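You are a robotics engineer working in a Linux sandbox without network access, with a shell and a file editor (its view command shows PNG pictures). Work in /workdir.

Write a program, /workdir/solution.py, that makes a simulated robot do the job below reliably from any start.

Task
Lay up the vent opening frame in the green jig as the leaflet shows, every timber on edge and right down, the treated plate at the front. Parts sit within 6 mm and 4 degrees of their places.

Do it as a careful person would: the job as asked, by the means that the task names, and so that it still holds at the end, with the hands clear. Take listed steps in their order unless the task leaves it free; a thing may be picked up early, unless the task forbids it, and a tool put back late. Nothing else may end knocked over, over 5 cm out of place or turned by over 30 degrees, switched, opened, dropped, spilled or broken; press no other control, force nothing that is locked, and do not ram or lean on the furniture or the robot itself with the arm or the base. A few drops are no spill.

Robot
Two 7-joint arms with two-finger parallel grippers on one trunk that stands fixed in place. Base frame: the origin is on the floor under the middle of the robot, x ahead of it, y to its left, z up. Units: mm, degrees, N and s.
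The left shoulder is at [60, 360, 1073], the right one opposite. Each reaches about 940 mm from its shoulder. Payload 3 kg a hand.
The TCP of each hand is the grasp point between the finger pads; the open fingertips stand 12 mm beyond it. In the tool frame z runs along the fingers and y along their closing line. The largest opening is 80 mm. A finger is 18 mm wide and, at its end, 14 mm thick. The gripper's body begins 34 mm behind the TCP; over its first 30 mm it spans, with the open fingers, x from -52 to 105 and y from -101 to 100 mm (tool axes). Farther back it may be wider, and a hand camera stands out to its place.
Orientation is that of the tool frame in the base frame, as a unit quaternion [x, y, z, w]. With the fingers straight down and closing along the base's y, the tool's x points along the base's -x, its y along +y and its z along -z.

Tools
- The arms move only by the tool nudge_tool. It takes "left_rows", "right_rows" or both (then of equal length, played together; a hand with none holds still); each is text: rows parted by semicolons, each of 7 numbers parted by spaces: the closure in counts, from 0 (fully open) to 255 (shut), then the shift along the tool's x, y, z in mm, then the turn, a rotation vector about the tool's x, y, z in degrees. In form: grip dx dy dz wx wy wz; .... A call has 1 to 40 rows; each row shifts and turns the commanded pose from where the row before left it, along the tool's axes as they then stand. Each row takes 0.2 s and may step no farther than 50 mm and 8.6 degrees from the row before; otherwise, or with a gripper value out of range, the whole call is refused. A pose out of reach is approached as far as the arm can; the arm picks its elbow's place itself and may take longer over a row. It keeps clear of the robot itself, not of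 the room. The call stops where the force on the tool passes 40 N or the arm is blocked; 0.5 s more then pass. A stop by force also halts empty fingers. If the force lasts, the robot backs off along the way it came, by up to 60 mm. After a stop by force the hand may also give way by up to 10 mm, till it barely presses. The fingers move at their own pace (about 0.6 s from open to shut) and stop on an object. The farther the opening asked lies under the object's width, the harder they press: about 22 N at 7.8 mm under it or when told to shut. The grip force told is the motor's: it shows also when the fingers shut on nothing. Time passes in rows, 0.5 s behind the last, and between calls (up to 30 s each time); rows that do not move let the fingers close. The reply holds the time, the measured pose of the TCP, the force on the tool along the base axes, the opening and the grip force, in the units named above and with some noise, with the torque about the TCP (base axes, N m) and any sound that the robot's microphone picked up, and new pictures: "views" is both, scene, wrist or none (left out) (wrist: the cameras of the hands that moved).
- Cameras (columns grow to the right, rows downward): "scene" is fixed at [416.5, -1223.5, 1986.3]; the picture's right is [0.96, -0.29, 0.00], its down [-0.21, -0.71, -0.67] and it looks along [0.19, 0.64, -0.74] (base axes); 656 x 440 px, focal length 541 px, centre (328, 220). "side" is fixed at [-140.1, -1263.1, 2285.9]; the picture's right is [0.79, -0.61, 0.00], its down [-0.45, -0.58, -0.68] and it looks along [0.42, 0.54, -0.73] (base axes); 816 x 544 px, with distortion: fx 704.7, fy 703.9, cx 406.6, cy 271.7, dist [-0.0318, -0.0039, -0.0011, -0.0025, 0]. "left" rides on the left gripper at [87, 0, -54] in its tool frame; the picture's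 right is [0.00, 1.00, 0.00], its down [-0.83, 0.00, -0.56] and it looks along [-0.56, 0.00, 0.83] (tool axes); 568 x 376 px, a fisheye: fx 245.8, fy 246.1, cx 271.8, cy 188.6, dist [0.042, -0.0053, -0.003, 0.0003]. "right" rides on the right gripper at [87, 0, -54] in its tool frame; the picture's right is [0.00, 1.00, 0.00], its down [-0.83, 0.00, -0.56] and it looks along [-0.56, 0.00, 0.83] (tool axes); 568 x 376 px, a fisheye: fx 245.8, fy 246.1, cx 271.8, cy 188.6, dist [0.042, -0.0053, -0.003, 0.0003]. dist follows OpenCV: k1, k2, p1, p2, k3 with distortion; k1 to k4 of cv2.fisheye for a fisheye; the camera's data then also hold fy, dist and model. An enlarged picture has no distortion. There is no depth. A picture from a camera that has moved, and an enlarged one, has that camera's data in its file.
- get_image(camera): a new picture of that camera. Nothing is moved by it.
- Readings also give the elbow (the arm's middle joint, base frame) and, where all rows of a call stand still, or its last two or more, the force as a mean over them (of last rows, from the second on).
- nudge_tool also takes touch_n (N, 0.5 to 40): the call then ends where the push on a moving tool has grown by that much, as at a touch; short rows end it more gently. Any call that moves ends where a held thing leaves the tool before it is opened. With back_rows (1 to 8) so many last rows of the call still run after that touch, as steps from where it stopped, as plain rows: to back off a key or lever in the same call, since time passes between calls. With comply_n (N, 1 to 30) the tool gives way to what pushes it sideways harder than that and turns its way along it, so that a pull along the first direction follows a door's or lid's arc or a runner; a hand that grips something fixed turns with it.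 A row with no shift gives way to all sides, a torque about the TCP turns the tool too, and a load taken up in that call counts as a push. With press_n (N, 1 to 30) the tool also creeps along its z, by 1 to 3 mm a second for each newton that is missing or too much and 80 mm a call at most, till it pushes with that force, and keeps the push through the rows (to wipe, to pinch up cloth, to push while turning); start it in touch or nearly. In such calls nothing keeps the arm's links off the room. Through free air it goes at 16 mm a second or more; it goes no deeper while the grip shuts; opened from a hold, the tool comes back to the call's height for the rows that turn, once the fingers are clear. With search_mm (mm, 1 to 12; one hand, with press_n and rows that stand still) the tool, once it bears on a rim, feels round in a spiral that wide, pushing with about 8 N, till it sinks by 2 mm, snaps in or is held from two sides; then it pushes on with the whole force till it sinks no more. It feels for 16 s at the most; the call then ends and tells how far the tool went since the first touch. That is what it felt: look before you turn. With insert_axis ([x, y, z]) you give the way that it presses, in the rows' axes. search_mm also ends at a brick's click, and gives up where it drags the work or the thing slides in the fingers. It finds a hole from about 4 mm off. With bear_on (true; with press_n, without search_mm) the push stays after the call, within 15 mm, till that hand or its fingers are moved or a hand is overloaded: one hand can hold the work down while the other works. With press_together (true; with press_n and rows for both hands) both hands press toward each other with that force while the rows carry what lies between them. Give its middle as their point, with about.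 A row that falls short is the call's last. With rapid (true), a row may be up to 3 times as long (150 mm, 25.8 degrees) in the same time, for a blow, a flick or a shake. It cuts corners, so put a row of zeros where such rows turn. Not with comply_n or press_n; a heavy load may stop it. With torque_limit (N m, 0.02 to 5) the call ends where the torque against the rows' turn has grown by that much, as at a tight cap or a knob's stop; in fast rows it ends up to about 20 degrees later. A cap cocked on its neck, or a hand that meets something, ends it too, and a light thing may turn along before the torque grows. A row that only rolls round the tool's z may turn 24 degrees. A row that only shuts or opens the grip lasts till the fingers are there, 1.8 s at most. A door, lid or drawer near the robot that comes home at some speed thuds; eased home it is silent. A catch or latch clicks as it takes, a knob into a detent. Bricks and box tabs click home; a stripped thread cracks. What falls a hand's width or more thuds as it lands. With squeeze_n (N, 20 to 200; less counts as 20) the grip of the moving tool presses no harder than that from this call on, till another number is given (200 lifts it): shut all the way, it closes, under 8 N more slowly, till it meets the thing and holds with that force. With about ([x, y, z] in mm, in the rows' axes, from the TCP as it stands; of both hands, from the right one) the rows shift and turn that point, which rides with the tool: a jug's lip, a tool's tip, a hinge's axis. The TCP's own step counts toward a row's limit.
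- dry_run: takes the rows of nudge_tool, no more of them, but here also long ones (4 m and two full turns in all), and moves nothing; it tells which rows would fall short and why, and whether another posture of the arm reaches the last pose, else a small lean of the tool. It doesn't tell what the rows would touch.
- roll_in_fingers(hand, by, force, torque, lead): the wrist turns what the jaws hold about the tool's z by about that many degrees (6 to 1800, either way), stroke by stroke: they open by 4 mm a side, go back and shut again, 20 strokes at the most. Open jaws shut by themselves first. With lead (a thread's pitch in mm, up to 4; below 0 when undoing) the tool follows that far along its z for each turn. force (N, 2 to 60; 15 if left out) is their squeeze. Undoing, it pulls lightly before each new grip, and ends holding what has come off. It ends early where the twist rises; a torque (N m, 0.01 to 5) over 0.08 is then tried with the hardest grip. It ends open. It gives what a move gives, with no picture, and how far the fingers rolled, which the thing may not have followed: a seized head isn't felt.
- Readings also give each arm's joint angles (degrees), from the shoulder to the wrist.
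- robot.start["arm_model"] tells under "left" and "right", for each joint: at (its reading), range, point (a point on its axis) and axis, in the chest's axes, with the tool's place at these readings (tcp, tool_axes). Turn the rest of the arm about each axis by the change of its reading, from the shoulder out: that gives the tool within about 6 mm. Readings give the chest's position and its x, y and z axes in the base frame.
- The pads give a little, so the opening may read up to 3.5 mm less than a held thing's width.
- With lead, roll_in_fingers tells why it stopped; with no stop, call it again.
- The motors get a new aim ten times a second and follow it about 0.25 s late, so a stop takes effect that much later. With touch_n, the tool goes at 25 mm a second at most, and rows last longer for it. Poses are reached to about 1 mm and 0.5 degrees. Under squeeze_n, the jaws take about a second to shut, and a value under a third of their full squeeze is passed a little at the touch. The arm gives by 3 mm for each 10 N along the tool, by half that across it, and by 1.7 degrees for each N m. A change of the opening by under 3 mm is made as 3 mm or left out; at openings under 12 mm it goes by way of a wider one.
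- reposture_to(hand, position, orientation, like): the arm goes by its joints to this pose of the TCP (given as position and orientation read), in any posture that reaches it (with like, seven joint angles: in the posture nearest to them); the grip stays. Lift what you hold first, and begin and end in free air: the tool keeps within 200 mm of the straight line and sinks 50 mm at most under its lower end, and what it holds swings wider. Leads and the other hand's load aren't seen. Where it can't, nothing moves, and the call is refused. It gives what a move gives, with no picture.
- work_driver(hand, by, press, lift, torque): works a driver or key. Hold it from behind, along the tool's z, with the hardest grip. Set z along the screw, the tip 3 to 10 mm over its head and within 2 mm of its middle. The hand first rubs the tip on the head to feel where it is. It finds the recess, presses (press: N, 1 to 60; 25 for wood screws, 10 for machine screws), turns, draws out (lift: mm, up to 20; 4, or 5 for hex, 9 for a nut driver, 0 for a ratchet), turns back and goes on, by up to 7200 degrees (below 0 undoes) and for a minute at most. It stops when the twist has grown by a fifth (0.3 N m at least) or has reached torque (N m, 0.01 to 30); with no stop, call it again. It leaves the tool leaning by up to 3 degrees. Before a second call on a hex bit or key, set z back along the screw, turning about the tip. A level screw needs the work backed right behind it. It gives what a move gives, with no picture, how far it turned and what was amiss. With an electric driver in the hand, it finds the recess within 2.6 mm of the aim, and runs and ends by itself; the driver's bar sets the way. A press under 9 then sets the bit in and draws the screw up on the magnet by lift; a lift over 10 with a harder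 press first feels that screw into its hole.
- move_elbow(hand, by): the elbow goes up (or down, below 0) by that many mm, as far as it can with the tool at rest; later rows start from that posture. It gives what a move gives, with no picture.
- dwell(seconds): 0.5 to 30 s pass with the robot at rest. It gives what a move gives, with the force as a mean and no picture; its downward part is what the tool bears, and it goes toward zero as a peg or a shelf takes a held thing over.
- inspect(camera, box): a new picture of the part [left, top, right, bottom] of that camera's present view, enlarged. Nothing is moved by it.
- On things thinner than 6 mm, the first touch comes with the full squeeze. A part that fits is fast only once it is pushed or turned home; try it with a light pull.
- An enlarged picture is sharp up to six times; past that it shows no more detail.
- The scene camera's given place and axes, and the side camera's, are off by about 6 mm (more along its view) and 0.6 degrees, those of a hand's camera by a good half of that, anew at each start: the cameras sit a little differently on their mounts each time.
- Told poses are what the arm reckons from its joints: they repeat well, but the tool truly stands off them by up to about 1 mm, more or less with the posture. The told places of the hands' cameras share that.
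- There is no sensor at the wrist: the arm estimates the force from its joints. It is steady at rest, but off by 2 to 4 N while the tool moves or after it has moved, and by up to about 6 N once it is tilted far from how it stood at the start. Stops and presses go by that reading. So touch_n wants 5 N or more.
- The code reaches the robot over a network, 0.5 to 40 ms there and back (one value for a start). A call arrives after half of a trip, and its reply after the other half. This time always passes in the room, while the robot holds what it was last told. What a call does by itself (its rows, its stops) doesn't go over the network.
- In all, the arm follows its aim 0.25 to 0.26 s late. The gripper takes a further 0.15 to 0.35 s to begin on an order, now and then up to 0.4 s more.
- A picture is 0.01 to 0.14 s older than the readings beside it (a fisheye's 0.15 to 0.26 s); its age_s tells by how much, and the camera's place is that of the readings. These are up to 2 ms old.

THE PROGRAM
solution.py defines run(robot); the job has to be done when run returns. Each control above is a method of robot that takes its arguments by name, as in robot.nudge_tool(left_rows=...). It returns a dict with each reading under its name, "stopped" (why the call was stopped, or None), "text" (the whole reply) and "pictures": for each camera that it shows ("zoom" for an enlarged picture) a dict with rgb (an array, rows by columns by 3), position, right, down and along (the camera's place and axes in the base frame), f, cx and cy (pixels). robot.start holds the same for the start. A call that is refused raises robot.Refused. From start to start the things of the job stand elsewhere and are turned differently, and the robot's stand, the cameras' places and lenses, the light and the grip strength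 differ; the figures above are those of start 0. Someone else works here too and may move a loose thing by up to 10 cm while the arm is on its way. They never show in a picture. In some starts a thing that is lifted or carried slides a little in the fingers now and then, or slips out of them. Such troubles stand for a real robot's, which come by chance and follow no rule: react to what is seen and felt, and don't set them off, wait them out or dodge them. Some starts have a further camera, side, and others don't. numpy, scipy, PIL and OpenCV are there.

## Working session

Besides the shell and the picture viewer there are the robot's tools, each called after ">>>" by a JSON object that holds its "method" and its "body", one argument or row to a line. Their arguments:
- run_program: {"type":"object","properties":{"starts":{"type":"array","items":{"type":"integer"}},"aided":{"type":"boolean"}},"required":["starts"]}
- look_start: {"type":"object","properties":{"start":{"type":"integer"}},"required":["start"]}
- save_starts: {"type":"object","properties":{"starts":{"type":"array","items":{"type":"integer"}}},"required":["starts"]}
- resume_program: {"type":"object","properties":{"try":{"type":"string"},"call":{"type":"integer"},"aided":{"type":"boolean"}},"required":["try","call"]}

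Start 0 reads:
clock: 0.0
left_position: [622.5, 153.5, 1084.0]
left_orientation: [0.0, 1.0, 0.0, 0.0]
left_wrist_force: [0.0, 0.0, 0.0]
left_moment: [0.0, 0.0, 0.0]
left_gripper_width: 80.1
left_finger_force: 0.1
left_joint angles: [16.7, 8.4, 3.7, 105.9, -0.6, 65.7, 20.6]
left_elbow: [180.0, 318.0, 1374.0]
right_position: [487.0, -245.0, 1071.0]
right_orientation: [0.0, 1.0, 0.0, 0.0]
right_wrist_force: [0.0, 0.0, 0.0]
right_moment: [0.0, 0.0, 0.0]
right_gripper_width: 80.1
right_finger_force: 0.0
right_joint angles: [6.5, -18.2, 8.1, 138.1, 2.9, 60.0, 12.7]
right_elbow: [37.8, -351.0, 1399.1]
chest position: [0.0, -0.2, 1073.0]
chest axes: [[1.0, 0.0004, 0.0], [-0.0004, 1.0, 0.0], [0.0, 0.0, 1.0]]
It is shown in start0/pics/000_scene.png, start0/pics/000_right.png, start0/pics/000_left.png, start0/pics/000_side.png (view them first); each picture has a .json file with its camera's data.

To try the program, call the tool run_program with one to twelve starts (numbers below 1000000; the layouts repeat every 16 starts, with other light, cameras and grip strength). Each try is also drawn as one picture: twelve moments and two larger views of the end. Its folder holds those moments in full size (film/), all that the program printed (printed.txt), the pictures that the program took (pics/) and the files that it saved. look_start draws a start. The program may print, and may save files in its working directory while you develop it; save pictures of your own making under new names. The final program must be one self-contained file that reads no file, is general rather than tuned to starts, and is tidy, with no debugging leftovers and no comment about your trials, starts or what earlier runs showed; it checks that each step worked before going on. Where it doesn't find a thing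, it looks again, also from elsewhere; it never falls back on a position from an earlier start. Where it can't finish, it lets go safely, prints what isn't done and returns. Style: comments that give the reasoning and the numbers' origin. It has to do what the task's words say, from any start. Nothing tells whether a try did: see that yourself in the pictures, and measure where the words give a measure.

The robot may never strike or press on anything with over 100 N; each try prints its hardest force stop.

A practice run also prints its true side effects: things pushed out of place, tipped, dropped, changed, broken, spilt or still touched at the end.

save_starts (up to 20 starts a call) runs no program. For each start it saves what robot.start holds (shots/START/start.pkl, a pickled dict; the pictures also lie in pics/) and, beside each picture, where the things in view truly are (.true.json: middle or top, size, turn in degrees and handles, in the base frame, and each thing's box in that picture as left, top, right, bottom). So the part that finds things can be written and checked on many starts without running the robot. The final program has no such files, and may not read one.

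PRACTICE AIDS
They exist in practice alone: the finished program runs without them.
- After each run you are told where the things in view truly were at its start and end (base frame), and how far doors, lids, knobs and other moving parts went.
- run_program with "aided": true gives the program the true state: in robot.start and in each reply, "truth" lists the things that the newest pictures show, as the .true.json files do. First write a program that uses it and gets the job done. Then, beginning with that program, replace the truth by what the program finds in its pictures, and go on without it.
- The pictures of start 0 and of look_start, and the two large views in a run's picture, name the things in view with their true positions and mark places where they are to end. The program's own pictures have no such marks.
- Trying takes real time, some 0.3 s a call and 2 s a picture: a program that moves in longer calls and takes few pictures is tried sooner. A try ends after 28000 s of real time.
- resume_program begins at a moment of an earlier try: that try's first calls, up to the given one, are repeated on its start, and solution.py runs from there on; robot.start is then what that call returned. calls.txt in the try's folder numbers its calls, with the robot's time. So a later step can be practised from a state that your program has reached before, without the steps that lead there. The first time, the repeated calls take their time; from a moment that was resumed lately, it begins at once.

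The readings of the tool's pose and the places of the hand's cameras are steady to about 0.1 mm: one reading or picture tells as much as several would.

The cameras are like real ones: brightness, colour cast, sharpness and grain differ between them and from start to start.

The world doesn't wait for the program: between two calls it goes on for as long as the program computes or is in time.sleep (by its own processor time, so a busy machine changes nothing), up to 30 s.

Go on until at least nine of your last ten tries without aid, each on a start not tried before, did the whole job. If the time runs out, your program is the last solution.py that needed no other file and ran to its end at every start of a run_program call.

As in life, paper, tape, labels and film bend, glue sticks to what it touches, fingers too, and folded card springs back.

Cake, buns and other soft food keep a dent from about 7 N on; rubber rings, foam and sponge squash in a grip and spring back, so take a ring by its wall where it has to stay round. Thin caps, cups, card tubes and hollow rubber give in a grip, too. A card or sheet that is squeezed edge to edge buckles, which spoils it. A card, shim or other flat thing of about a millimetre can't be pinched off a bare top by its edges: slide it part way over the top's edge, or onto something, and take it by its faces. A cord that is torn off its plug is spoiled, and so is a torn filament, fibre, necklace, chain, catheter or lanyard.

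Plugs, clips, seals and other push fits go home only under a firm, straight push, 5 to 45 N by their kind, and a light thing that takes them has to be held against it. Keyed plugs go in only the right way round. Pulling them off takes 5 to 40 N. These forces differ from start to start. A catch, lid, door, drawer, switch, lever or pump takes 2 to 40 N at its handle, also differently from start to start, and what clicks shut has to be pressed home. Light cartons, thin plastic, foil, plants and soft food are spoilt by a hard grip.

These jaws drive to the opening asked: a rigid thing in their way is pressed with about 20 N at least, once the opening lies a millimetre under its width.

```bash
cd /workdir; ls -laR . | head -50; cat start0/pics/*.json
```

```text
.:
total 16
drwxr-xr-x  4 agent agent 4096 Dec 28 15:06 .
drwxr-xr-x 22 root  root  4096 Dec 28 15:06 ..
drwxr-xr-x  2 agent agent 4096 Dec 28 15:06 pics
drwxr-xr-x  3 agent agent 4096 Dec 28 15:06 start0

./pics:
total 8
drwxr-xr-x 2 agent agent 4096 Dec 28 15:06 .
drwxr-xr-x 4 agent agent 4096 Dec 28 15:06 ..

./start0:
total 12
drwxr-xr-x 3 agent agent 4096 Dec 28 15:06 .
drwxr-xr-x 4 agent agent 4096 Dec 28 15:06 ..
drwxr-xr-x 2 agent agent 4096 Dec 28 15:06 pics

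./start0/pics:
total 1708
drwxr-xr-x 2 agent agent   4096 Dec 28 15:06 .
drwxr-xr-x 3 agent agent   4096 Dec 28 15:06 ..
-rw-r--r-- 1 agent agent    268 Jan  1  1970 000_left.json
-rw-r--r-- 1 agent agent 309227 Jan  1  1970 000_left.png
-rw-r--r-- 1 agent agent    269 Jan  1  1970 000_right.json
-rw-r--r-- 1 agent agent 290247 Jan  1  1970 000_right.png
-rw-r--r-- 1 agent agent    195 Jan  1  1970 000_scene.json
-rw-r--r-- 1 agent agent 493756 Jan  1  1970 000_scene.png
-rw-r--r-- 1 agent agent    279 Jan  1  1970 000_side.json
-rw-r--r-- 1 agent agent 624452 Jan  1  1970 000_side.png
{"position": [535.5, 152.8, 1136.9], "right": [-0.0015, 1.0, 0.0006], "down": [0.8267, 0.0009, 0.5626], "along": [0.5626, 0.0014, -0.8267], "f": 245.8, "cx": 271.8, "cy": 188.6, "fy": 246.1, "dist": [0.042, -0.0053, -0.003, 0.0003], "model": "fisheye", "age_s": 0.206}{"position": [400.1, -244.4, 1124.9], "right": [-0.0015, 1.0, 0.0003], "down": [0.8268, 0.0011, 0.5624], "along": [0.5624, 0.0011, -0.8269], "f": 245.8, "cx": 271.8, "cy": 188.6, "fy": 246.1, "dist": [0.042, -0.0053, -0.003, 0.0003], "model": "fisheye", "age_s": 0.241}{"position": [416.5, -1223.5, 1986.3], "right": [0.9577, -0.2879, 0.0], "down": [-0.2135, -0.71, -0.671], "along": [0.1932, 0.6426, -0.7414], "f": 540.6, "cx": 328.0, "cy": 220.0, "age_s": 0.119}{"position": [-140.1, -1263.1, 2285.9], "right": [0.7922, -0.6102, 0.0], "down": [-0.4469, -0.5801, -0.681], "along": [0.4156, 0.5395, -0.7323], "f": 704.7, "cx": 406.6, "cy": 271.7, "fy": 703.9, "dist": [-0.0318, -0.0039, -0.0011, -0.0025, 0], "model": "radial", "age_s": 0.115}
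```

View /workdir/start0/pics/000_scene.png

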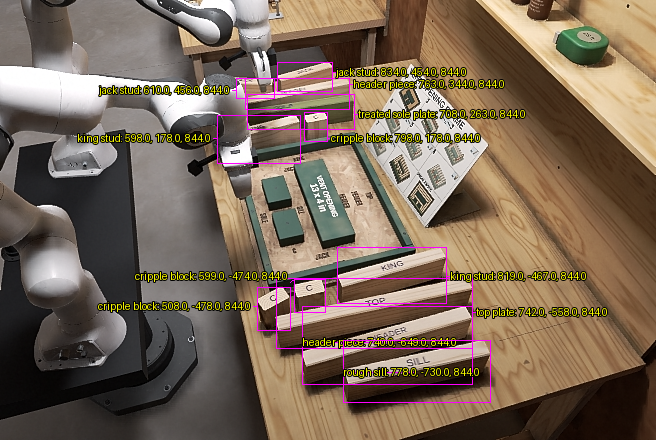

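View /workdir/start0/pics/000_side.png

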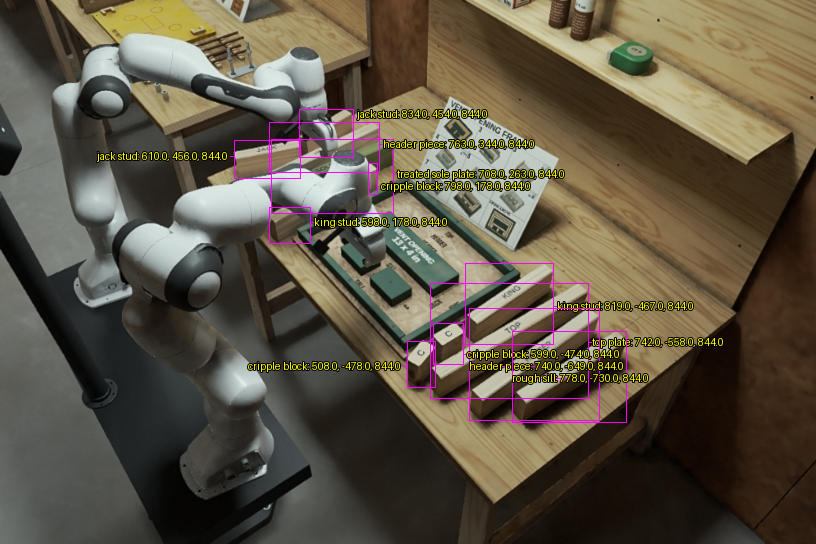

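View /workdir/start0/pics/000_left.png

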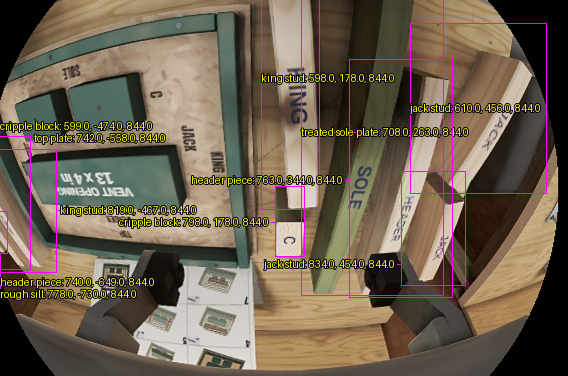

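View /workdir/start0/pics/000_right.png

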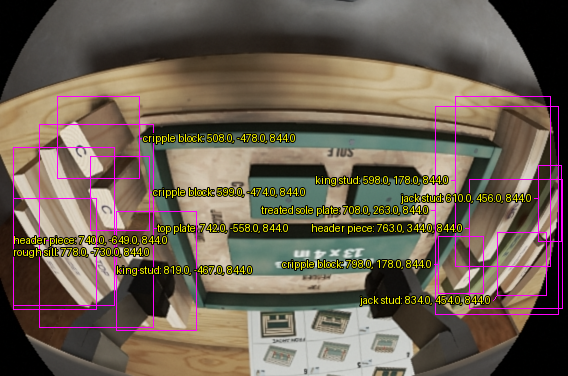

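>>> {"method": "save_starts", "body": {
  "starts": [0,1,2,3,4,5,6,7,8,9,10,11,12,13,14,15]
}}

```text
shots/0: start.pkl, pics/000_scene.true.json, pics/000_right.true.json, pics/000_left.true.json, pics/000_side.true.json
shots/1: start.pkl, pics/000_scene.true.json, pics/000_right.true.json, pics/000_left.true.json, pics/000_side.true.json
shots/2: start.pkl, pics/000_scene.true.json, pics/000_right.true.json, pics/000_left.true.json, pics/000_side.true.json
shots/3: start.pkl, pics/000_scene.true.json, pics/000_right.true.json, pics/000_left.true.json, pics/000_side.true.json
shots/4: start.pkl, pics/000_scene.true.json, pics/000_right.true.json, pics/000_left.true.json, pics/000_side.true.json
shots/5: start.pkl, pics/000_scene.true.json, pics/000_right.true.json, pics/000_left.true.json, pics/000_side.true.json
shots/6: start.pkl, pics/000_scene.true.json, pics/000_right.true.json, pics/000_left.true.json, pics/000_side.true.json
shots/7: start.pkl, pics/000_scene.true.json, pics/000_right.true.json, pics/000_left.true.json, pics/000_side.true.json
shots/8: start.pkl, pics/000_scene.true.json, pics/000_right.true.json, pics/000_left.true.json, pics/000_side.true.json
shots/9: start.pkl, pics/000_scene.true.json, pics/000_right.true.json, pics/000_left.true.json, pics/000_side.true.json
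shots/10: start.pkl, pics/000_scene.true.json, pics/000_right.true.json, pics/000_left.true.json, pics/000_side.true.json
shots/11: start.pkl, pics/000_scene.true.json, pics/000_right.true.json, pics/000_left.true.json, pics/000_side.true.json
shots/12: start.pkl, pics/000_scene.true.json, pics/000_right.true.json, pics/000_left.true.json, pics/000_side.true.json
shots/13: start.pkl, pics/000_scene.true.json, pics/000_right.true.json, pics/000_left.true.json, pics/000_side.true.json
shots/14: start.pkl, pics/000_scene.true.json, pics/000_right.true.json, pics/000_left.true.json, pics/000_side.true.json
shots/15: start.pkl, pics/000_scene.true.json, pics/000_right.true.json, pics/000_left.true.json, pics/000_side.true.json
```

```bash
cd /workdir; ls -R shots | head -40; cat shots/0/pics/*scene.true.json; nproc; free -g; python3 -V; python3 -c "import cv2, scipy, numpy; print(cv2.__version__, scipy.__version__, numpy.__version__)"; pip list 2>/dev/null
```

```text
shots:
0
1
10
11
12
13
14
15
2
3
4
5
6
7
8
9

shots/0:
pics
start.pkl

shots/0/pics:
000_left.json
000_left.png
000_left.true.json
000_right.json
000_right.png
000_right.true.json
000_scene.json
000_scene.png
000_scene.true.json
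000_side.json
000_side.png
000_side.true.json

shots/1:
pics
start.pkl

{"time_s": 0.0, "things": [{"name": "treated sole plate", "centre": [708.0, 263.0, 844.0], "size": [482.0, 38.0, 89.0], "yaw": -3.0, "tilt": 0, "foot_top_z": [800.0, 889.0], "box": [247, 94, 354, 129]}, {"name": "top plate", "centre": [742.0, -558.0, 844.0], "size": [482.0, 38.0, 89.0], "yaw": -3.0, "tilt": 0, "foot_top_z": [800.0, 889.0], "box": [276, 278, 472, 348]}, {"name": "king stud", "centre": [598.0, 178.0, 844.0], "size": [284.0, 38.0, 89.0], "yaw": 6.0, "tilt": 0, "foot_top_z": [800.0, 889.0], "box": [217, 115, 300, 163]}, {"name": "king stud", "centre": [819.0, -467.0, 844.0], "size": [284.0, 38.0, 89.0], "yaw": 2.0, "tilt": 0, "foot_top_z": [800.0, 889.0], "box": [337, 247, 446, 303]}, {"name": "header piece", "centre": [763.0, 344.0, 844.0], "size": [404.0, 38.0, 89.0], "yaw": 3.0, "tilt": 0, "foot_top_z": [800.0, 889.0], "box": [245, 78, 349, 109]}, {"name": "header piece", "centre": [740.0, -649.0, 844.0], "size": [404.0, 38.0, 89.0], "yaw": 1.0, "tilt": 0, "foot_top_z": [800.0, 889.0], "box": [302, 306, 472, 384]}, {"name": "jack stud", "centre": [610.0, 456.0, 844.0], "size": [206.0, 38.0, 89.0], "yaw": -19.0, "tilt": 0, "foot_top_z": [800.0, 889.0], "box": [236, 78, 274, 98]}, {"name": "jack stud", "centre": [834.0, 454.0, 844.0], "size": [206.0, 38.0, 89.0], "yaw": 11.0, "tilt": 0, "foot_top_z": [800.0, 889.0], "box": [277, 62, 332, 91]}, {"name": "cripple block", "centre": [798.0, 178.0, 844.0], "size": [70.0, 38.0, 89.0], "yaw": 1.0, "tilt": 0, "foot_top_z": [800.0, 889.0], "box": [304, 112, 327, 141]}, {"name": "cripple block", "centre": [599.0, -474.0, 844.0], "size": [70.0, 38.0, 89.0], "yaw": -1.0, "tilt": 0, "foot_top_z": [800.0, 889.0], "box": [294, 279, 325, 312]}, {"name":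 "cripple block", "centre": [508.0, -478.0, 844.0], "size": [70.0, 38.0, 89.0], "yaw": 17.0, "tilt": 0, "foot_top_z": [800.0, 889.0], "box": [257, 287, 290, 330]}, {"name": "rough sill", "centre": [778.0, -730.0, 844.0], "size": [326.0, 38.0, 89.0], "yaw": -4.0, "tilt": 0, "foot_top_z": [800.0, 889.0], "box": [343, 340, 490, 402]}]}2
               total        used        free      shared  buff/cache   available
Mem:               3           0           3           0           0           3
Swap:              0           0           0
Python 3.13.15
4.12.0 1.16.1 2.3.5
```

```bash
cd /workdir; cat > show.py <<'E'
import json,glob,pickle
for s in range(16):
    th={}
    for f in glob.glob(f'shots/{s}/pics/*.true.json'):
        d=json.load(open(f))
        for t in d['things']:
            th[(t['name'],tuple(t['centre']))]=t
        ex=[k for k in d if k not in('time_s','things')]
    st=pickle.load(open(f'shots/{s}/start.pkl','rb'))
    print(s,ex,st['left_position'],st['right_position'],st['chest position'],st['chest axes'][0],list(st['pictures']), st['pictures']['scene']['position'])
    for k,t in sorted(th.items()):
        print('   ',t['name'],t['centre'],t['size'],t['yaw'],t['tilt'],[k for k in t if k not in('name','centre','size','yaw','tilt','foot_top_z','box')])
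print({k:v for k,v in st.items() if k!='pictures'})
E
python3 show.py
```

```text
0 [] [622.5, 153.5, 1084.0] [487.0, -245.0, 1071.0] [0.0, -0.2, 1073.0] [1.0, 0.0004, 0.0] ['scene', 'right', 'left', 'side'] [  416.5 -1223.5  1986.3]
    cripple block [508.0, -478.0, 844.0] [70.0, 38.0, 89.0] 17.0 0 []
    cripple block [599.0, -474.0, 844.0] [70.0, 38.0, 89.0] -1.0 0 []
    cripple block [798.0, 178.0, 844.0] [70.0, 38.0, 89.0] 1.0 0 []
    header piece [740.0, -649.0, 844.0] [404.0, 38.0, 89.0] 1.0 0 []
    header piece [763.0, 344.0, 844.0] [404.0, 38.0, 89.0] 3.0 0 []
    jack stud [610.0, 456.0, 844.0] [206.0, 38.0, 89.0] -19.0 0 []
    jack stud [834.0, 454.0, 844.0] [206.0, 38.0, 89.0] 11.0 0 []
    king stud [598.0, 178.0, 844.0] [284.0, 38.0, 89.0] 6.0 0 []
    king stud [819.0, -467.0, 844.0] [284.0, 38.0, 89.0] 2.0 0 []
    rough sill [778.0, -730.0, 844.0] [326.0, 38.0, 89.0] -4.0 0 []
    top plate [742.0, -558.0, 844.0] [482.0, 38.0, 89.0] -3.0 0 []
    treated sole plate [708.0, 263.0, 844.0] [482.0, 38.0, 89.0] -3.0 0 []
1 [] [580.0, 114.8, 1159.2] [616.5, -277.7, 1093.2] [0.1, 0.2, 1072.9] [1.0, 0.0004, 0.0] ['scene', 'right', 'left', 'side'] [ 703.2 -865.1 1899.1]
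    cripple block [482.0, -486.0, 844.0] [70.0, 38.0, 89.0] -4.0 0 []
    cripple block [613.0, -476.0, 844.0] [70.0, 38.0, 89.0] -4.0 0 []
    cripple block [828.0, 172.0, 844.0] [70.0, 38.0, 89.0] 4.0 0 []
    header piece [665.0, -646.0, 844.0] [404.0, 38.0, 89.0] 1.0 0 []
    header piece [694.0, 356.0, 844.0] [404.0, 38.0, 89.0] 0.0 0 []
    jack stud [574.0, 449.0, 844.0] [206.0, 38.0, 89.0] 3.0 0 []
    jack stud [816.0, 428.0, 844.0] [206.0, 38.0, 89.0] 3.0 0 []
    king stud [632.0, 174.0, 844.0] [284.0, 38.0, 89.0] 0.0 0 []
    king stud [817.0, -485.0, 844.0] [284.0, 38.0, 89.0] 1.0 0 []
    rough sill [775.0, -754.0, 844.0] [326.0, 38.0, 89.0] 11.0 0 []
    top plate [785.0, -572.0, 844.0] [482.0, 38.0, 89.0] 1.0 0 []
    treated sole plate [705.0, 259.0, 844.0] [482.0, 38.0, 89.0] 4.0 0 []
2 [] [559.5, 199.1, 1085.0] [478.1, -239.4, 1096.6] [-0.0, 0.0, 1073.0] [1.0, 0.0, 0.0] ['scene', 'right', 'left', 'side'] [  658.3 -1329.6  1895.4]
    cripple block [485.0, -455.0, 844.0] [70.0, 38.0, 89.0] -8.0 0 []
    cripple block [592.0, -484.0, 844.0] [70.0, 38.0, 89.0] -2.0 0 []
    cripple block [916.0, 190.0, 844.0] [70.0, 38.0, 89.0] -1.0 0 []
    header piece [710.0, -652.0, 844.0] [404.0, 38.0, 89.0] 1.0 0 []
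    header piece [782.0, 331.0, 844.0] [404.0, 38.0, 89.0] 1.0 0 []
    jack stud [599.0, 449.0, 844.0] [206.0, 38.0, 89.0] 23.0 0 []
    jack stud [860.0, 439.0, 844.0] [206.0, 38.0, 89.0] -14.0 0 []
    king stud [611.0, 177.0, 844.0] [284.0, 38.0, 89.0] 3.0 0 []
    king stud [813.0, -479.0, 844.0] [284.0, 38.0, 89.0] 9.0 0 []
    rough sill [735.0, -746.0, 844.0] [326.0, 38.0, 89.0] 6.0 0 []
    top plate [780.0, -575.0, 844.0] [482.0, 38.0, 89.0] 1.0 0 []
    treated sole plate [714.0, 256.0, 844.0] [482.0, 38.0, 89.0] 2.0 0 []
3 [] [575.3, 181.6, 1150.8] [551.1, -247.3, 1061.1] [0.0, 0.0, 1073.0] [1.0, 0.0004, 0.0] ['scene', 'right', 'left', 'side'] [  457.3 -1096.7  1585. ]
    cripple block [511.0, -533.0, 844.0] [70.0, 38.0, 89.0] 3.0 0 []
    cripple block [600.0, -484.0, 844.0] [70.0, 38.0, 89.0] 5.0 0 []
    cripple block [866.0, 185.0, 844.0] [70.0, 38.0, 89.0] 1.0 0 []
    header piece [711.0, 345.0, 844.0] [404.0, 38.0, 89.0] 2.0 0 []
    header piece [769.0, -628.0, 844.0] [404.0, 38.0, 89.0] 0.0 0 []
    jack stud [565.0, 454.0, 844.0] [206.0, 38.0, 89.0] 6.0 0 []
    jack stud [846.0, 451.0, 844.0] [206.0, 38.0, 89.0] 15.0 0 []
    king stud [617.0, 169.0, 844.0] [284.0, 38.0, 89.0] 3.0 0 []
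    king stud [845.0, -464.0, 844.0] [284.0, 38.0, 89.0] 3.0 0 []
    rough sill [636.0, -754.0, 844.0] [326.0, 38.0, 89.0] 11.0 0 []
    top plate [807.0, -550.0, 844.0] [482.0, 38.0, 89.0] 2.0 0 []
    treated sole plate [742.0, 255.0, 844.0] [482.0, 38.0, 89.0] 2.0 0 []
4 [] [580.7, 153.3, 1106.7] [579.2, -346.1, 1165.6] [0.0, 0.1, 1073.0] [1.0, 0.0, 0.0] ['scene', 'right', 'left', 'side'] [  -7.   385.4 2189.5]
    cripple block [513.0, -477.0, 844.0] [70.0, 38.0, 89.0] 12.0 0 []
    cripple block [605.0, -476.0, 844.0] [70.0, 38.0, 89.0] 2.0 0 []
    cripple block [829.0, 182.0, 844.0] [70.0, 38.0, 89.0] 0.0 0 []
    header piece [650.0, 337.0, 844.0] [404.0, 38.0, 89.0] 0.0 0 []
    header piece [703.0, -641.0, 844.0] [404.0, 38.0, 89.0] -1.0 0 []
    jack stud [605.0, 450.0, 844.0] [206.0, 38.0, 89.0] 16.0 0 []
    jack stud [860.0, 408.0, 844.0] [206.0, 38.0, 89.0] 2.0 0 []
    king stud [608.0, 193.0, 844.0] [284.0, 38.0, 89.0] 0.0 0 []
    king stud [820.0, -484.0, 844.0] [284.0, 38.0, 89.0] 0.0 0 []
    rough sill [696.0, -756.0, 844.0] [326.0, 38.0, 89.0] 3.0 0 []
    top plate [725.0, -544.0, 844.0] [482.0, 38.0, 89.0] 1.0 0 []
    treated sole plate [814.0, 254.0, 844.0] [482.0, 38.0, 89.0] -2.0 0 []
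5 [] [647.4, 254.3, 1060.5] [493.5, -223.5, 1102.6] [0.1, -0.0, 1073.2] [1.0, 0.0, 0.0] ['scene', 'right', 'left', 'side'] [ 359.1  832.6 2141.7]
    cripple block [517.0, -496.0, 844.0] [70.0, 38.0, 89.0] 1.0 0 []
    cripple block [624.0, -466.0, 844.0] [70.0, 38.0, 89.0] -8.0 0 []
    cripple block [843.0, 194.0, 844.0] [70.0, 38.0, 89.0] -2.0 0 []
    header piece [687.0, 349.0, 844.0] [404.0, 38.0, 89.0] -1.0 0 []
    header piece [717.0, -626.0, 844.0] [404.0, 38.0, 89.0] 0.0 0 []
    jack stud [600.0, 447.0, 844.0] [206.0, 38.0, 89.0] -4.0 0 []
    jack stud [932.0, 429.0, 844.0] [206.0, 38.0, 89.0] -4.0 0 []
    king stud [634.0, 177.0, 844.0] [284.0, 38.0, 89.0] 6.0 0 []
    king stud [829.0, -491.0, 844.0] [284.0, 38.0, 89.0] -1.0 0 []
    rough sill [649.0, -697.0, 844.0] [326.0, 38.0, 89.0] -3.0 0 []
    top plate [734.0, -561.0, 844.0] [482.0, 38.0, 89.0] -3.0 0 []
    treated sole plate [768.0, 262.0, 844.0] [482.0, 38.0, 89.0] -1.0 0 []
6 [] [577.6, 185.1, 1148.6] [478.7, -302.9, 1151.2] [0.0, -0.0, 1073.1] [1.0, 0.0004, 0.0] ['scene', 'right', 'left', 'side'] [ 500.   569.9 1857.4]
    cripple block [505.0, -477.0, 844.0] [70.0, 38.0, 89.0] 1.0 0 []
    cripple block [596.0, -460.0, 844.0] [70.0, 38.0, 89.0] -1.0 0 []
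    cripple block [917.0, 164.0, 844.0] [70.0, 38.0, 89.0] 4.0 0 []
    header piece [678.0, -638.0, 844.0] [404.0, 38.0, 89.0] -3.0 0 []
    header piece [736.0, 337.0, 844.0] [404.0, 38.0, 89.0] 0.0 0 []
    jack stud [566.0, 408.0, 844.0] [206.0, 38.0, 89.0] -4.0 0 []
    jack stud [790.0, 400.0, 844.0] [206.0, 38.0, 89.0] 2.0 0 []
    king stud [602.0, 187.0, 844.0] [284.0, 38.0, 89.0] -1.0 0 []
    king stud [821.0, -481.0, 844.0] [284.0, 38.0, 89.0] 1.0 0 []
    rough sill [749.0, -742.0, 844.0] [326.0, 38.0, 89.0] -2.0 0 []
    top plate [769.0, -552.0, 844.0] [482.0, 38.0, 89.0] 3.0 0 []
    treated sole plate [790.0, 253.0, 844.0] [482.0, 38.0, 89.0] 2.0 0 []
7 [] [557.4, 103.9, 1087.9] [528.7, -346.3, 1151.4] [-0.1, 0.1, 1072.9] [1.0, 0.0, 0.0] ['scene', 'right', 'left', 'side'] [ 447.4  503.9 1956.3]
    cripple block [490.0, -478.0, 844.0] [70.0, 38.0, 89.0] -16.0 0 []
    cripple block [614.0, -475.0, 844.0] [70.0, 38.0, 89.0] -10.0 0 []
    cripple block [836.0, 189.0, 844.0] [70.0, 38.0, 89.0] 1.0 0 []
    header piece [698.0, 322.0, 844.0] [404.0, 38.0, 89.0] 3.0 0 []
    header piece [767.0, -639.0, 844.0] [404.0, 38.0, 89.0] 0.0 0 []
    jack stud [549.0, 446.0, 844.0] [206.0, 38.0, 89.0] 13.0 0 []
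    jack stud [819.0, 451.0, 844.0] [206.0, 38.0, 89.0] 25.0 0 []
    king stud [604.0, 180.0, 844.0] [284.0, 38.0, 89.0] -1.0 0 []
    king stud [838.0, -484.0, 844.0] [284.0, 38.0, 89.0] -1.0 0 []
    rough sill [715.0, -729.0, 844.0] [326.0, 38.0, 89.0] 8.0 0 []
    top plate [751.0, -554.0, 844.0] [482.0, 38.0, 89.0] 1.0 0 []
    treated sole plate [698.0, 257.0, 844.0] [482.0, 38.0, 89.0] 0.0 0 []
8 [] [630.0, 122.2, 1141.3] [442.0, -282.4, 1112.7] [-0.0, -0.0, 1073.0] [1.0, 0.0, 0.0] ['scene', 'right', 'left', 'side'] [ -15.6 -699.9 2221.2]
    cripple block [486.0, -521.0, 844.0] [70.0, 38.0, 89.0] -23.0 0 []
    cripple block [619.0, -483.0, 844.0] [70.0, 38.0, 89.0] 4.0 0 []
    cripple block [840.0, 180.0, 844.0] [70.0, 38.0, 89.0] -1.0 0 []
    header piece [677.0, 351.0, 844.0] [404.0, 38.0, 89.0] 2.0 0 []
    header piece [751.0, -647.0, 844.0] [404.0, 38.0, 89.0] -3.0 0 []
    jack stud [615.0, 456.0, 844.0] [206.0, 38.0, 89.0] 4.0 0 []
    jack stud [923.0, 438.0, 844.0] [206.0, 38.0, 89.0] 15.0 0 []
    king stud [621.0, 191.0, 844.0] [284.0, 38.0, 89.0] 1.0 0 []
    king stud [819.0, -484.0, 844.0] [284.0, 38.0, 89.0] 4.0 0 []
    rough sill [683.0, -758.0, 844.0] [326.0, 38.0, 89.0] -1.0 0 []
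    top plate [796.0, -566.0, 844.0] [482.0, 38.0, 89.0] 0.0 0 []
    treated sole plate [756.0, 260.0, 844.0] [482.0, 38.0, 89.0] 0.0 0 []
9 [] [626.3, 239.5, 1123.8] [497.3, -298.8, 1077.4] [0.0, 0.1, 1073.1] [1.0, 0.0004, 0.0] ['scene', 'right', 'left', 'side'] [-572.5 -883.9 2242.2]
    cripple block [488.0, -470.0, 844.0] [70.0, 38.0, 89.0] -18.0 0 []
    cripple block [621.0, -479.0, 844.0] [70.0, 38.0, 89.0] -8.0 0 []
    cripple block [818.0, 184.0, 844.0] [70.0, 38.0, 89.0] 9.0 0 []
    header piece [690.0, 343.0, 844.0] [404.0, 38.0, 89.0] 2.0 0 []
    header piece [711.0, -641.0, 844.0] [404.0, 38.0, 89.0] 0.0 0 []
    jack stud [564.0, 446.0, 844.0] [206.0, 38.0, 89.0] -24.0 0 []
    jack stud [783.0, 458.0, 844.0] [206.0, 38.0, 89.0] -27.0 0 []
    king stud [588.0, 170.0, 844.0] [284.0, 38.0, 89.0] 2.0 0 []
    king stud [835.0, -478.0, 844.0] [284.0, 38.0, 89.0] 1.0 0 []
    rough sill [655.0, -743.0, 844.0] [326.0, 38.0, 89.0] 1.0 0 []
    top plate [684.0, -545.0, 844.0] [482.0, 38.0, 89.0] -1.0 0 []
    treated sole plate [778.0, 270.0, 844.0] [482.0, 38.0, 89.0] 3.0 0 []
10 [] [519.2, 186.5, 1118.1] [563.2, -377.6, 1145.2] [0.1, 0.2, 1073.0] [1.0, 0.0, 0.0] ['scene', 'right', 'left', 'side'] [ 154.9 -877.  1678.3]
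    cripple block [486.0, -489.0, 844.0] [70.0, 38.0, 89.0] 3.0 0 []
    cripple block [634.0, -464.0, 844.0] [70.0, 38.0, 89.0] -1.0 0 []
    cripple block [845.0, 187.0, 844.0] [70.0, 38.0, 89.0] -6.0 0 []
    header piece [691.0, 335.0, 844.0] [404.0, 38.0, 89.0] -1.0 0 []
    header piece [700.0, -650.0, 844.0] [404.0, 38.0, 89.0] 0.0 0 []
    jack stud [546.0, 426.0, 844.0] [206.0, 38.0, 89.0] -3.0 0 []
    jack stud [801.0, 446.0, 844.0] [206.0, 38.0, 89.0] -21.0 0 []
    king stud [631.0, 188.0, 844.0] [284.0, 38.0, 89.0] -1.0 0 []
    king stud [837.0, -472.0, 844.0] [284.0, 38.0, 89.0] 0.0 0 []
    rough sill [665.0, -742.0, 844.0] [326.0, 38.0, 89.0] 7.0 0 []
    top plate [785.0, -558.0, 844.0] [482.0, 38.0, 89.0] -4.0 0 []
    treated sole plate [732.0, 265.0, 844.0] [482.0, 38.0, 89.0] -1.0 0 []
11 [] [650.0, 179.4, 1136.8] [546.9, -289.6, 1116.4] [0.2, 0.0, 1073.0] [1.0, 0.0, 0.0] ['scene', 'right', 'left', 'side'] [ 472.4  573.4 1859.6]
    cripple block [482.0, -466.0, 844.0] [70.0, 38.0, 89.0] 0.0 0 []
    cripple block [593.0, -463.0, 844.0] [70.0, 38.0, 89.0] 1.0 0 []
    cripple block [847.0, 170.0, 844.0] [70.0, 38.0, 89.0] -13.0 0 []
    header piece [652.0, 335.0, 844.0] [404.0, 38.0, 89.0] 0.0 0 []
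    header piece [821.0, -637.0, 844.0] [404.0, 38.0, 89.0] 3.0 0 []
    jack stud [608.0, 408.0, 844.0] [206.0, 38.0, 89.0] -3.0 0 []
    jack stud [844.0, 454.0, 844.0] [206.0, 38.0, 89.0] 9.0 0 []
    king stud [635.0, 190.0, 844.0] [284.0, 38.0, 89.0] 0.0 0 []
    king stud [823.0, -470.0, 844.0] [284.0, 38.0, 89.0] -1.0 0 []
    rough sill [684.0, -742.0, 844.0] [326.0, 38.0, 89.0] 9.0 0 []
    top plate [774.0, -552.0, 844.0] [482.0, 38.0, 89.0] 2.0 0 []
    treated sole plate [694.0, 262.0, 844.0] [482.0, 38.0, 89.0] -2.0 0 []
12 [] [515.7, 129.3, 1139.0] [588.2, -370.9, 1067.2] [0.1, -0.1, 1072.9] [1.0, 0.0004, 0.0] ['scene', 'right', 'left', 'side'] [ 143.1  341.7 1862.6]
    cripple block [486.0, -488.0, 844.0] [70.0, 38.0, 89.0] -6.0 0 []
    cripple block [612.0, -469.0, 844.0] [70.0, 38.0, 89.0] -1.0 0 []
    cripple block [850.0, 187.0, 844.0] [70.0, 38.0, 89.0] -14.0 0 []
    header piece [698.0, -653.0, 844.0] [404.0, 38.0, 89.0] 0.0 0 []
    header piece [789.0, 334.0, 844.0] [404.0, 38.0, 89.0] 0.0 0 []
    jack stud [560.0, 426.0, 844.0] [206.0, 38.0, 89.0] -13.0 0 []
    jack stud [919.0, 440.0, 844.0] [206.0, 38.0, 89.0] -18.0 0 []
    king stud [647.0, 185.0, 844.0] [284.0, 38.0, 89.0] 7.0 0 []
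    king stud [818.0, -465.0, 844.0] [284.0, 38.0, 89.0] 0.0 0 []
    rough sill [747.0, -711.0, 844.0] [326.0, 38.0, 89.0] 1.0 0 []
    top plate [745.0, -565.0, 844.0] [482.0, 38.0, 89.0] -3.0 0 []
    treated sole plate [751.0, 264.0, 844.0] [482.0, 38.0, 89.0] -2.0 0 []
13 [] [525.4, 203.4, 1115.3] [516.4, -306.5, 1124.9] [0.0, -0.0, 1072.9] [1.0, 0.0, 0.0] ['scene', 'right', 'left', 'side'] [ 592.2  750.5 1774.7]
    cripple block [523.0, -479.0, 844.0] [70.0, 38.0, 89.0] 11.0 0 []
    cripple block [629.0, -461.0, 844.0] [70.0, 38.0, 89.0] 0.0 0 []
    cripple block [913.0, 172.0, 844.0] [70.0, 38.0, 89.0] -6.0 0 []
    header piece [733.0, 334.0, 844.0] [404.0, 38.0, 89.0] -3.0 0 []
    header piece [763.0, -601.0, 844.0] [404.0, 38.0, 89.0] -2.0 0 []
    jack stud [611.0, 461.0, 844.0] [206.0, 38.0, 89.0] 16.0 0 []
    jack stud [879.0, 433.0, 844.0] [206.0, 38.0, 89.0] 20.0 0 []
    king stud [651.0, 187.0, 844.0] [284.0, 38.0, 89.0] -4.0 0 []
    king stud [849.0, -461.0, 844.0] [284.0, 38.0, 89.0] 0.0 0 []
    rough sill [624.0, -741.0, 844.0] [326.0, 38.0, 89.0] 13.0 0 []
    top plate [731.0, -539.0, 844.0] [482.0, 38.0, 89.0] 0.0 0 []
    treated sole plate [704.0, 265.0, 844.0] [482.0, 38.0, 89.0] 0.0 0 []
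14 [] [651.3, 143.2, 1108.6] [584.2, -276.3, 1136.8] [-0.0, 0.1, 1073.1] [1.0, 0.0, 0.0] ['scene', 'right', 'left', 'side'] [  23.4  985.5 2337.3]
    cripple block [508.0, -543.0, 844.0] [70.0, 38.0, 89.0] -9.0 0 []
    cripple block [615.0, -483.0, 844.0] [70.0, 38.0, 89.0] 7.0 0 []
    cripple block [873.0, 189.0, 844.0] [70.0, 38.0, 89.0] 5.0 0 []
    header piece [645.0, 350.0, 844.0] [404.0, 38.0, 89.0] 0.0 0 []
    header piece [813.0, -627.0, 844.0] [404.0, 38.0, 89.0] 6.0 0 []
    jack stud [602.0, 417.0, 844.0] [206.0, 38.0, 89.0] -2.0 0 []
    jack stud [878.0, 444.0, 844.0] [206.0, 38.0, 89.0] -7.0 0 []
    king stud [600.0, 189.0, 844.0] [284.0, 38.0, 89.0] -1.0 0 []
    king stud [829.0, -472.0, 844.0] [284.0, 38.0, 89.0] 1.0 0 []
    rough sill [706.0, -735.0, 844.0] [326.0, 38.0, 89.0] 5.0 0 []
    top plate [840.0, -547.0, 844.0] [482.0, 38.0, 89.0] 1.0 0 []
    treated sole plate [699.0, 250.0, 844.0] [482.0, 38.0, 89.0] 1.0 0 []
15 [] [514.4, 101.2, 1116.0] [513.8, -230.8, 1101.7] [0.0, -0.0, 1073.0] [1.0, 0.0, 0.0] ['scene', 'right', 'left', 'side'] [ 269.4 -947.  1703.6]
    cripple block [480.0, -497.0, 844.0] [70.0, 38.0, 89.0] -2.0 0 []
    cripple block [609.0, -481.0, 844.0] [70.0, 38.0, 89.0] -9.0 0 []
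    cripple block [873.0, 173.0, 844.0] [70.0, 38.0, 89.0] 1.0 0 []
    header piece [700.0, 347.0, 844.0] [404.0, 38.0, 89.0] 2.0 0 []
    header piece [768.0, -645.0, 844.0] [404.0, 38.0, 89.0] 2.0 0 []
    jack stud [560.0, 448.0, 844.0] [206.0, 38.0, 89.0] -18.0 0 []
    jack stud [857.0, 454.0, 844.0] [206.0, 38.0, 89.0] 28.0 0 []
    king stud [640.0, 178.0, 844.0] [284.0, 38.0, 89.0] -1.0 0 []
    king stud [826.0, -473.0, 844.0] [284.0, 38.0, 89.0] -1.0 0 []
    rough sill [768.0, -729.0, 844.0] [326.0, 38.0, 89.0] -8.0 0 []
    top plate [774.0, -551.0, 844.0] [482.0, 38.0, 89.0] 2.0 0 []
    treated sole plate [770.0, 258.0, 844.0] [482.0, 38.0, 89.0] 4.0 0 []
{'stopped': None, 'text': 'clock: 0.0\nleft_position: [514.4, 101.2, 1116.0]\nleft_orientation: [-0.001, 1.0, -0.001, -0.001]\nleft_wrist_force: [0.0, 0.0, 0.0]\nleft_moment: [0.0, 0.0, 0.0]\nleft_gripper_width: 79.9\nleft_finger_force: 0.1\nleft_joint angles: [23.8, -6.0, 5.6, 118.7, 0.8, 67.3, 29.2]\nleft_elbow: [100.9, 332.9, 1396.0]\nright_position: [513.8, -230.8, 1101.7]\nright_orientation: [0.0, 1.0, 0.0, 0.0]\nright_wrist_force: [0.0, 0.0, 0.0]\nright_moment: [0.0, 0.0, 0.0]\nright_gripper_width: 79.9\nright_finger_force: 0.0\nright_joint angles: [7.1, -14.5, 8.2, 129.8, 2.3, 64.5, 14.1]\nright_elbow: [59.0, -348.1, 1399.0]\nchest position: [0.0, -0.0, 1073.0]\nchest axes: [[1.0, 0.0, 0.0], [0.0, 1.0, 0.0], [0.0, 0.0, 1.0]]', 'clock': 0.0, 'left_position': [514.4, 101.2, 1116.0], 'left_orientation': [-0.001, 1.0, -0.001, -0.001], 'left_wrist_force': [0.0, 0.0, 0.0], 'left_moment': [0.0, 0.0, 0.0], 'left_gripper_width': 79.9, 'left_finger_force': 0.1, 'left_joint angles': [23.8, -6.0, 5.6, 118.7, 0.8, 67.3, 29.2], 'left_elbow': [100.9, 332.9, 1396.0], 'right_position': [513.8, -230.8, 1101.7], 'right_orientation':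 [0.0, 1.0, 0.0, 0.0], 'right_wrist_force': [0.0, 0.0, 0.0], 'right_moment': [0.0, 0.0, 0.0], 'right_gripper_width': 79.9, 'right_finger_force': 0.0, 'right_joint angles': [7.1, -14.5, 8.2, 129.8, 2.3, 64.5, 14.1], 'right_elbow': [59.0, -348.1, 1399.0], 'chest position': [0.0, -0.0, 1073.0], 'chest axes': [[1.0, 0.0, 0.0], [0.0, 1.0, 0.0], [0.0, 0.0, 1.0]], 'arm_model': {'left': {'at': [23.81, -5.97, 5.59, 118.73, 0.79, 67.28, 29.2], 'range': [[-164.0, 164.0], [-99.0, 99.0], [-164.0, 164.0], [6.0, 174.0], [-164.0, 164.0], [-33.0, 179.0], [-209.0, 119.0]], 'point': [[60.0, 360.0, 0.0], [60.0, 360.0, 0.0], [29.9, 373.3, 314.3], [101.4, 332.9, 322.8], [438.1, 144.3, 250.2], [438.1, 144.3, 250.2], [514.8, 101.3, 143.1]], 'axis': [[0.0, 0.0, -1.0], [0.4037, 0.9149, 0.0], [0.0951, -0.042, -0.9946], [0.4905, 0.8714, 0.0101], [-0.8053, 0.4488, 0.3873], [0.4859, 0.874, -0.0025], [0.0023, 0.0016, 1.0]], 'slides': [False, False, False, False, False, False, False], 'tcp': [514.6, 101.2, 43.1], 'tool_axes': [[-1.0, -0.0024, 0.0023], [-0.0024, 1.0, -0.0016], [-0.0023, -0.0016, -1.0]]}, 'right': {'at': [7.14, -14.46, 8.16, 129.84, 2.26, 64.49, 14.07], 'range': [[-164.0, 164.0], [-99.0, 99.0], [-164.0, 164.0], [6.0, 174.0], [-164.0, 164.0], [-33.0, 179.0], [-209.0, 119.0]], 'point': [[60.0, -360.0, 0.0], [60.0, -360.0, 0.0], [-18.3, -369.8, 306.0], [58.7, -348.4, 326.4], [428.6, -252.3, 235.5], [428.6, -252.3, 235.5], [513.9, -230.9, 128.5]], 'axis': [[0.0, 0.0, 1.0], [-0.1243, 0.9923, 0.0], [-0.2477, -0.031, 0.9683], [-0.2594, 0.9651, -0.0354], [0.8755, 0.2195, -0.4305], [-0.2431, 0.97, 0.0001], [0.0001, 0.0001, -1.0]], 'slides': [False, False, False, False, False, False, False], 'tcp': [513.9, -230.9, 28.5], 'tool_axes': [[-1.0, 0.0, -0.0001], [0.0, 1.0, 0.0001], [0.0001, 0.0001, -1.0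]]}}}
```

```bash
cd /workdir; mkdir -p tmp; python3 -c "
from PIL import Image
for k in range(2):
    M=Image.new('RGB',(656*3,440*3))
    for i in range(8):
        im=Image.open(f'shots/{k*8+i}/pics/000_scene.png'); print(im.size, Image.open(f'shots/{k*8+i}/pics/000_left.png').size)
        M.paste(im,(656*(i%3),440*(i//3)))
    M.save(f'tmp/m{k}.png')
"
```

```text
(656, 440) (568, 376)
(656, 440) (568, 376)
(656, 440) (568, 376)
(656, 440) (568, 376)
(656, 440) (568, 376)
(656, 440) (568, 376)
(656, 440) (568, 376)
(656, 440) (568, 376)
(656, 440) (568, 376)
(656, 440) (568, 376)
(656, 440) (568, 376)
(656, 440) (568, 376)
(656, 440) (568, 376)
(656, 440) (568, 376)
(656, 440) (568, 376)
(656, 440) (568, 376)
```

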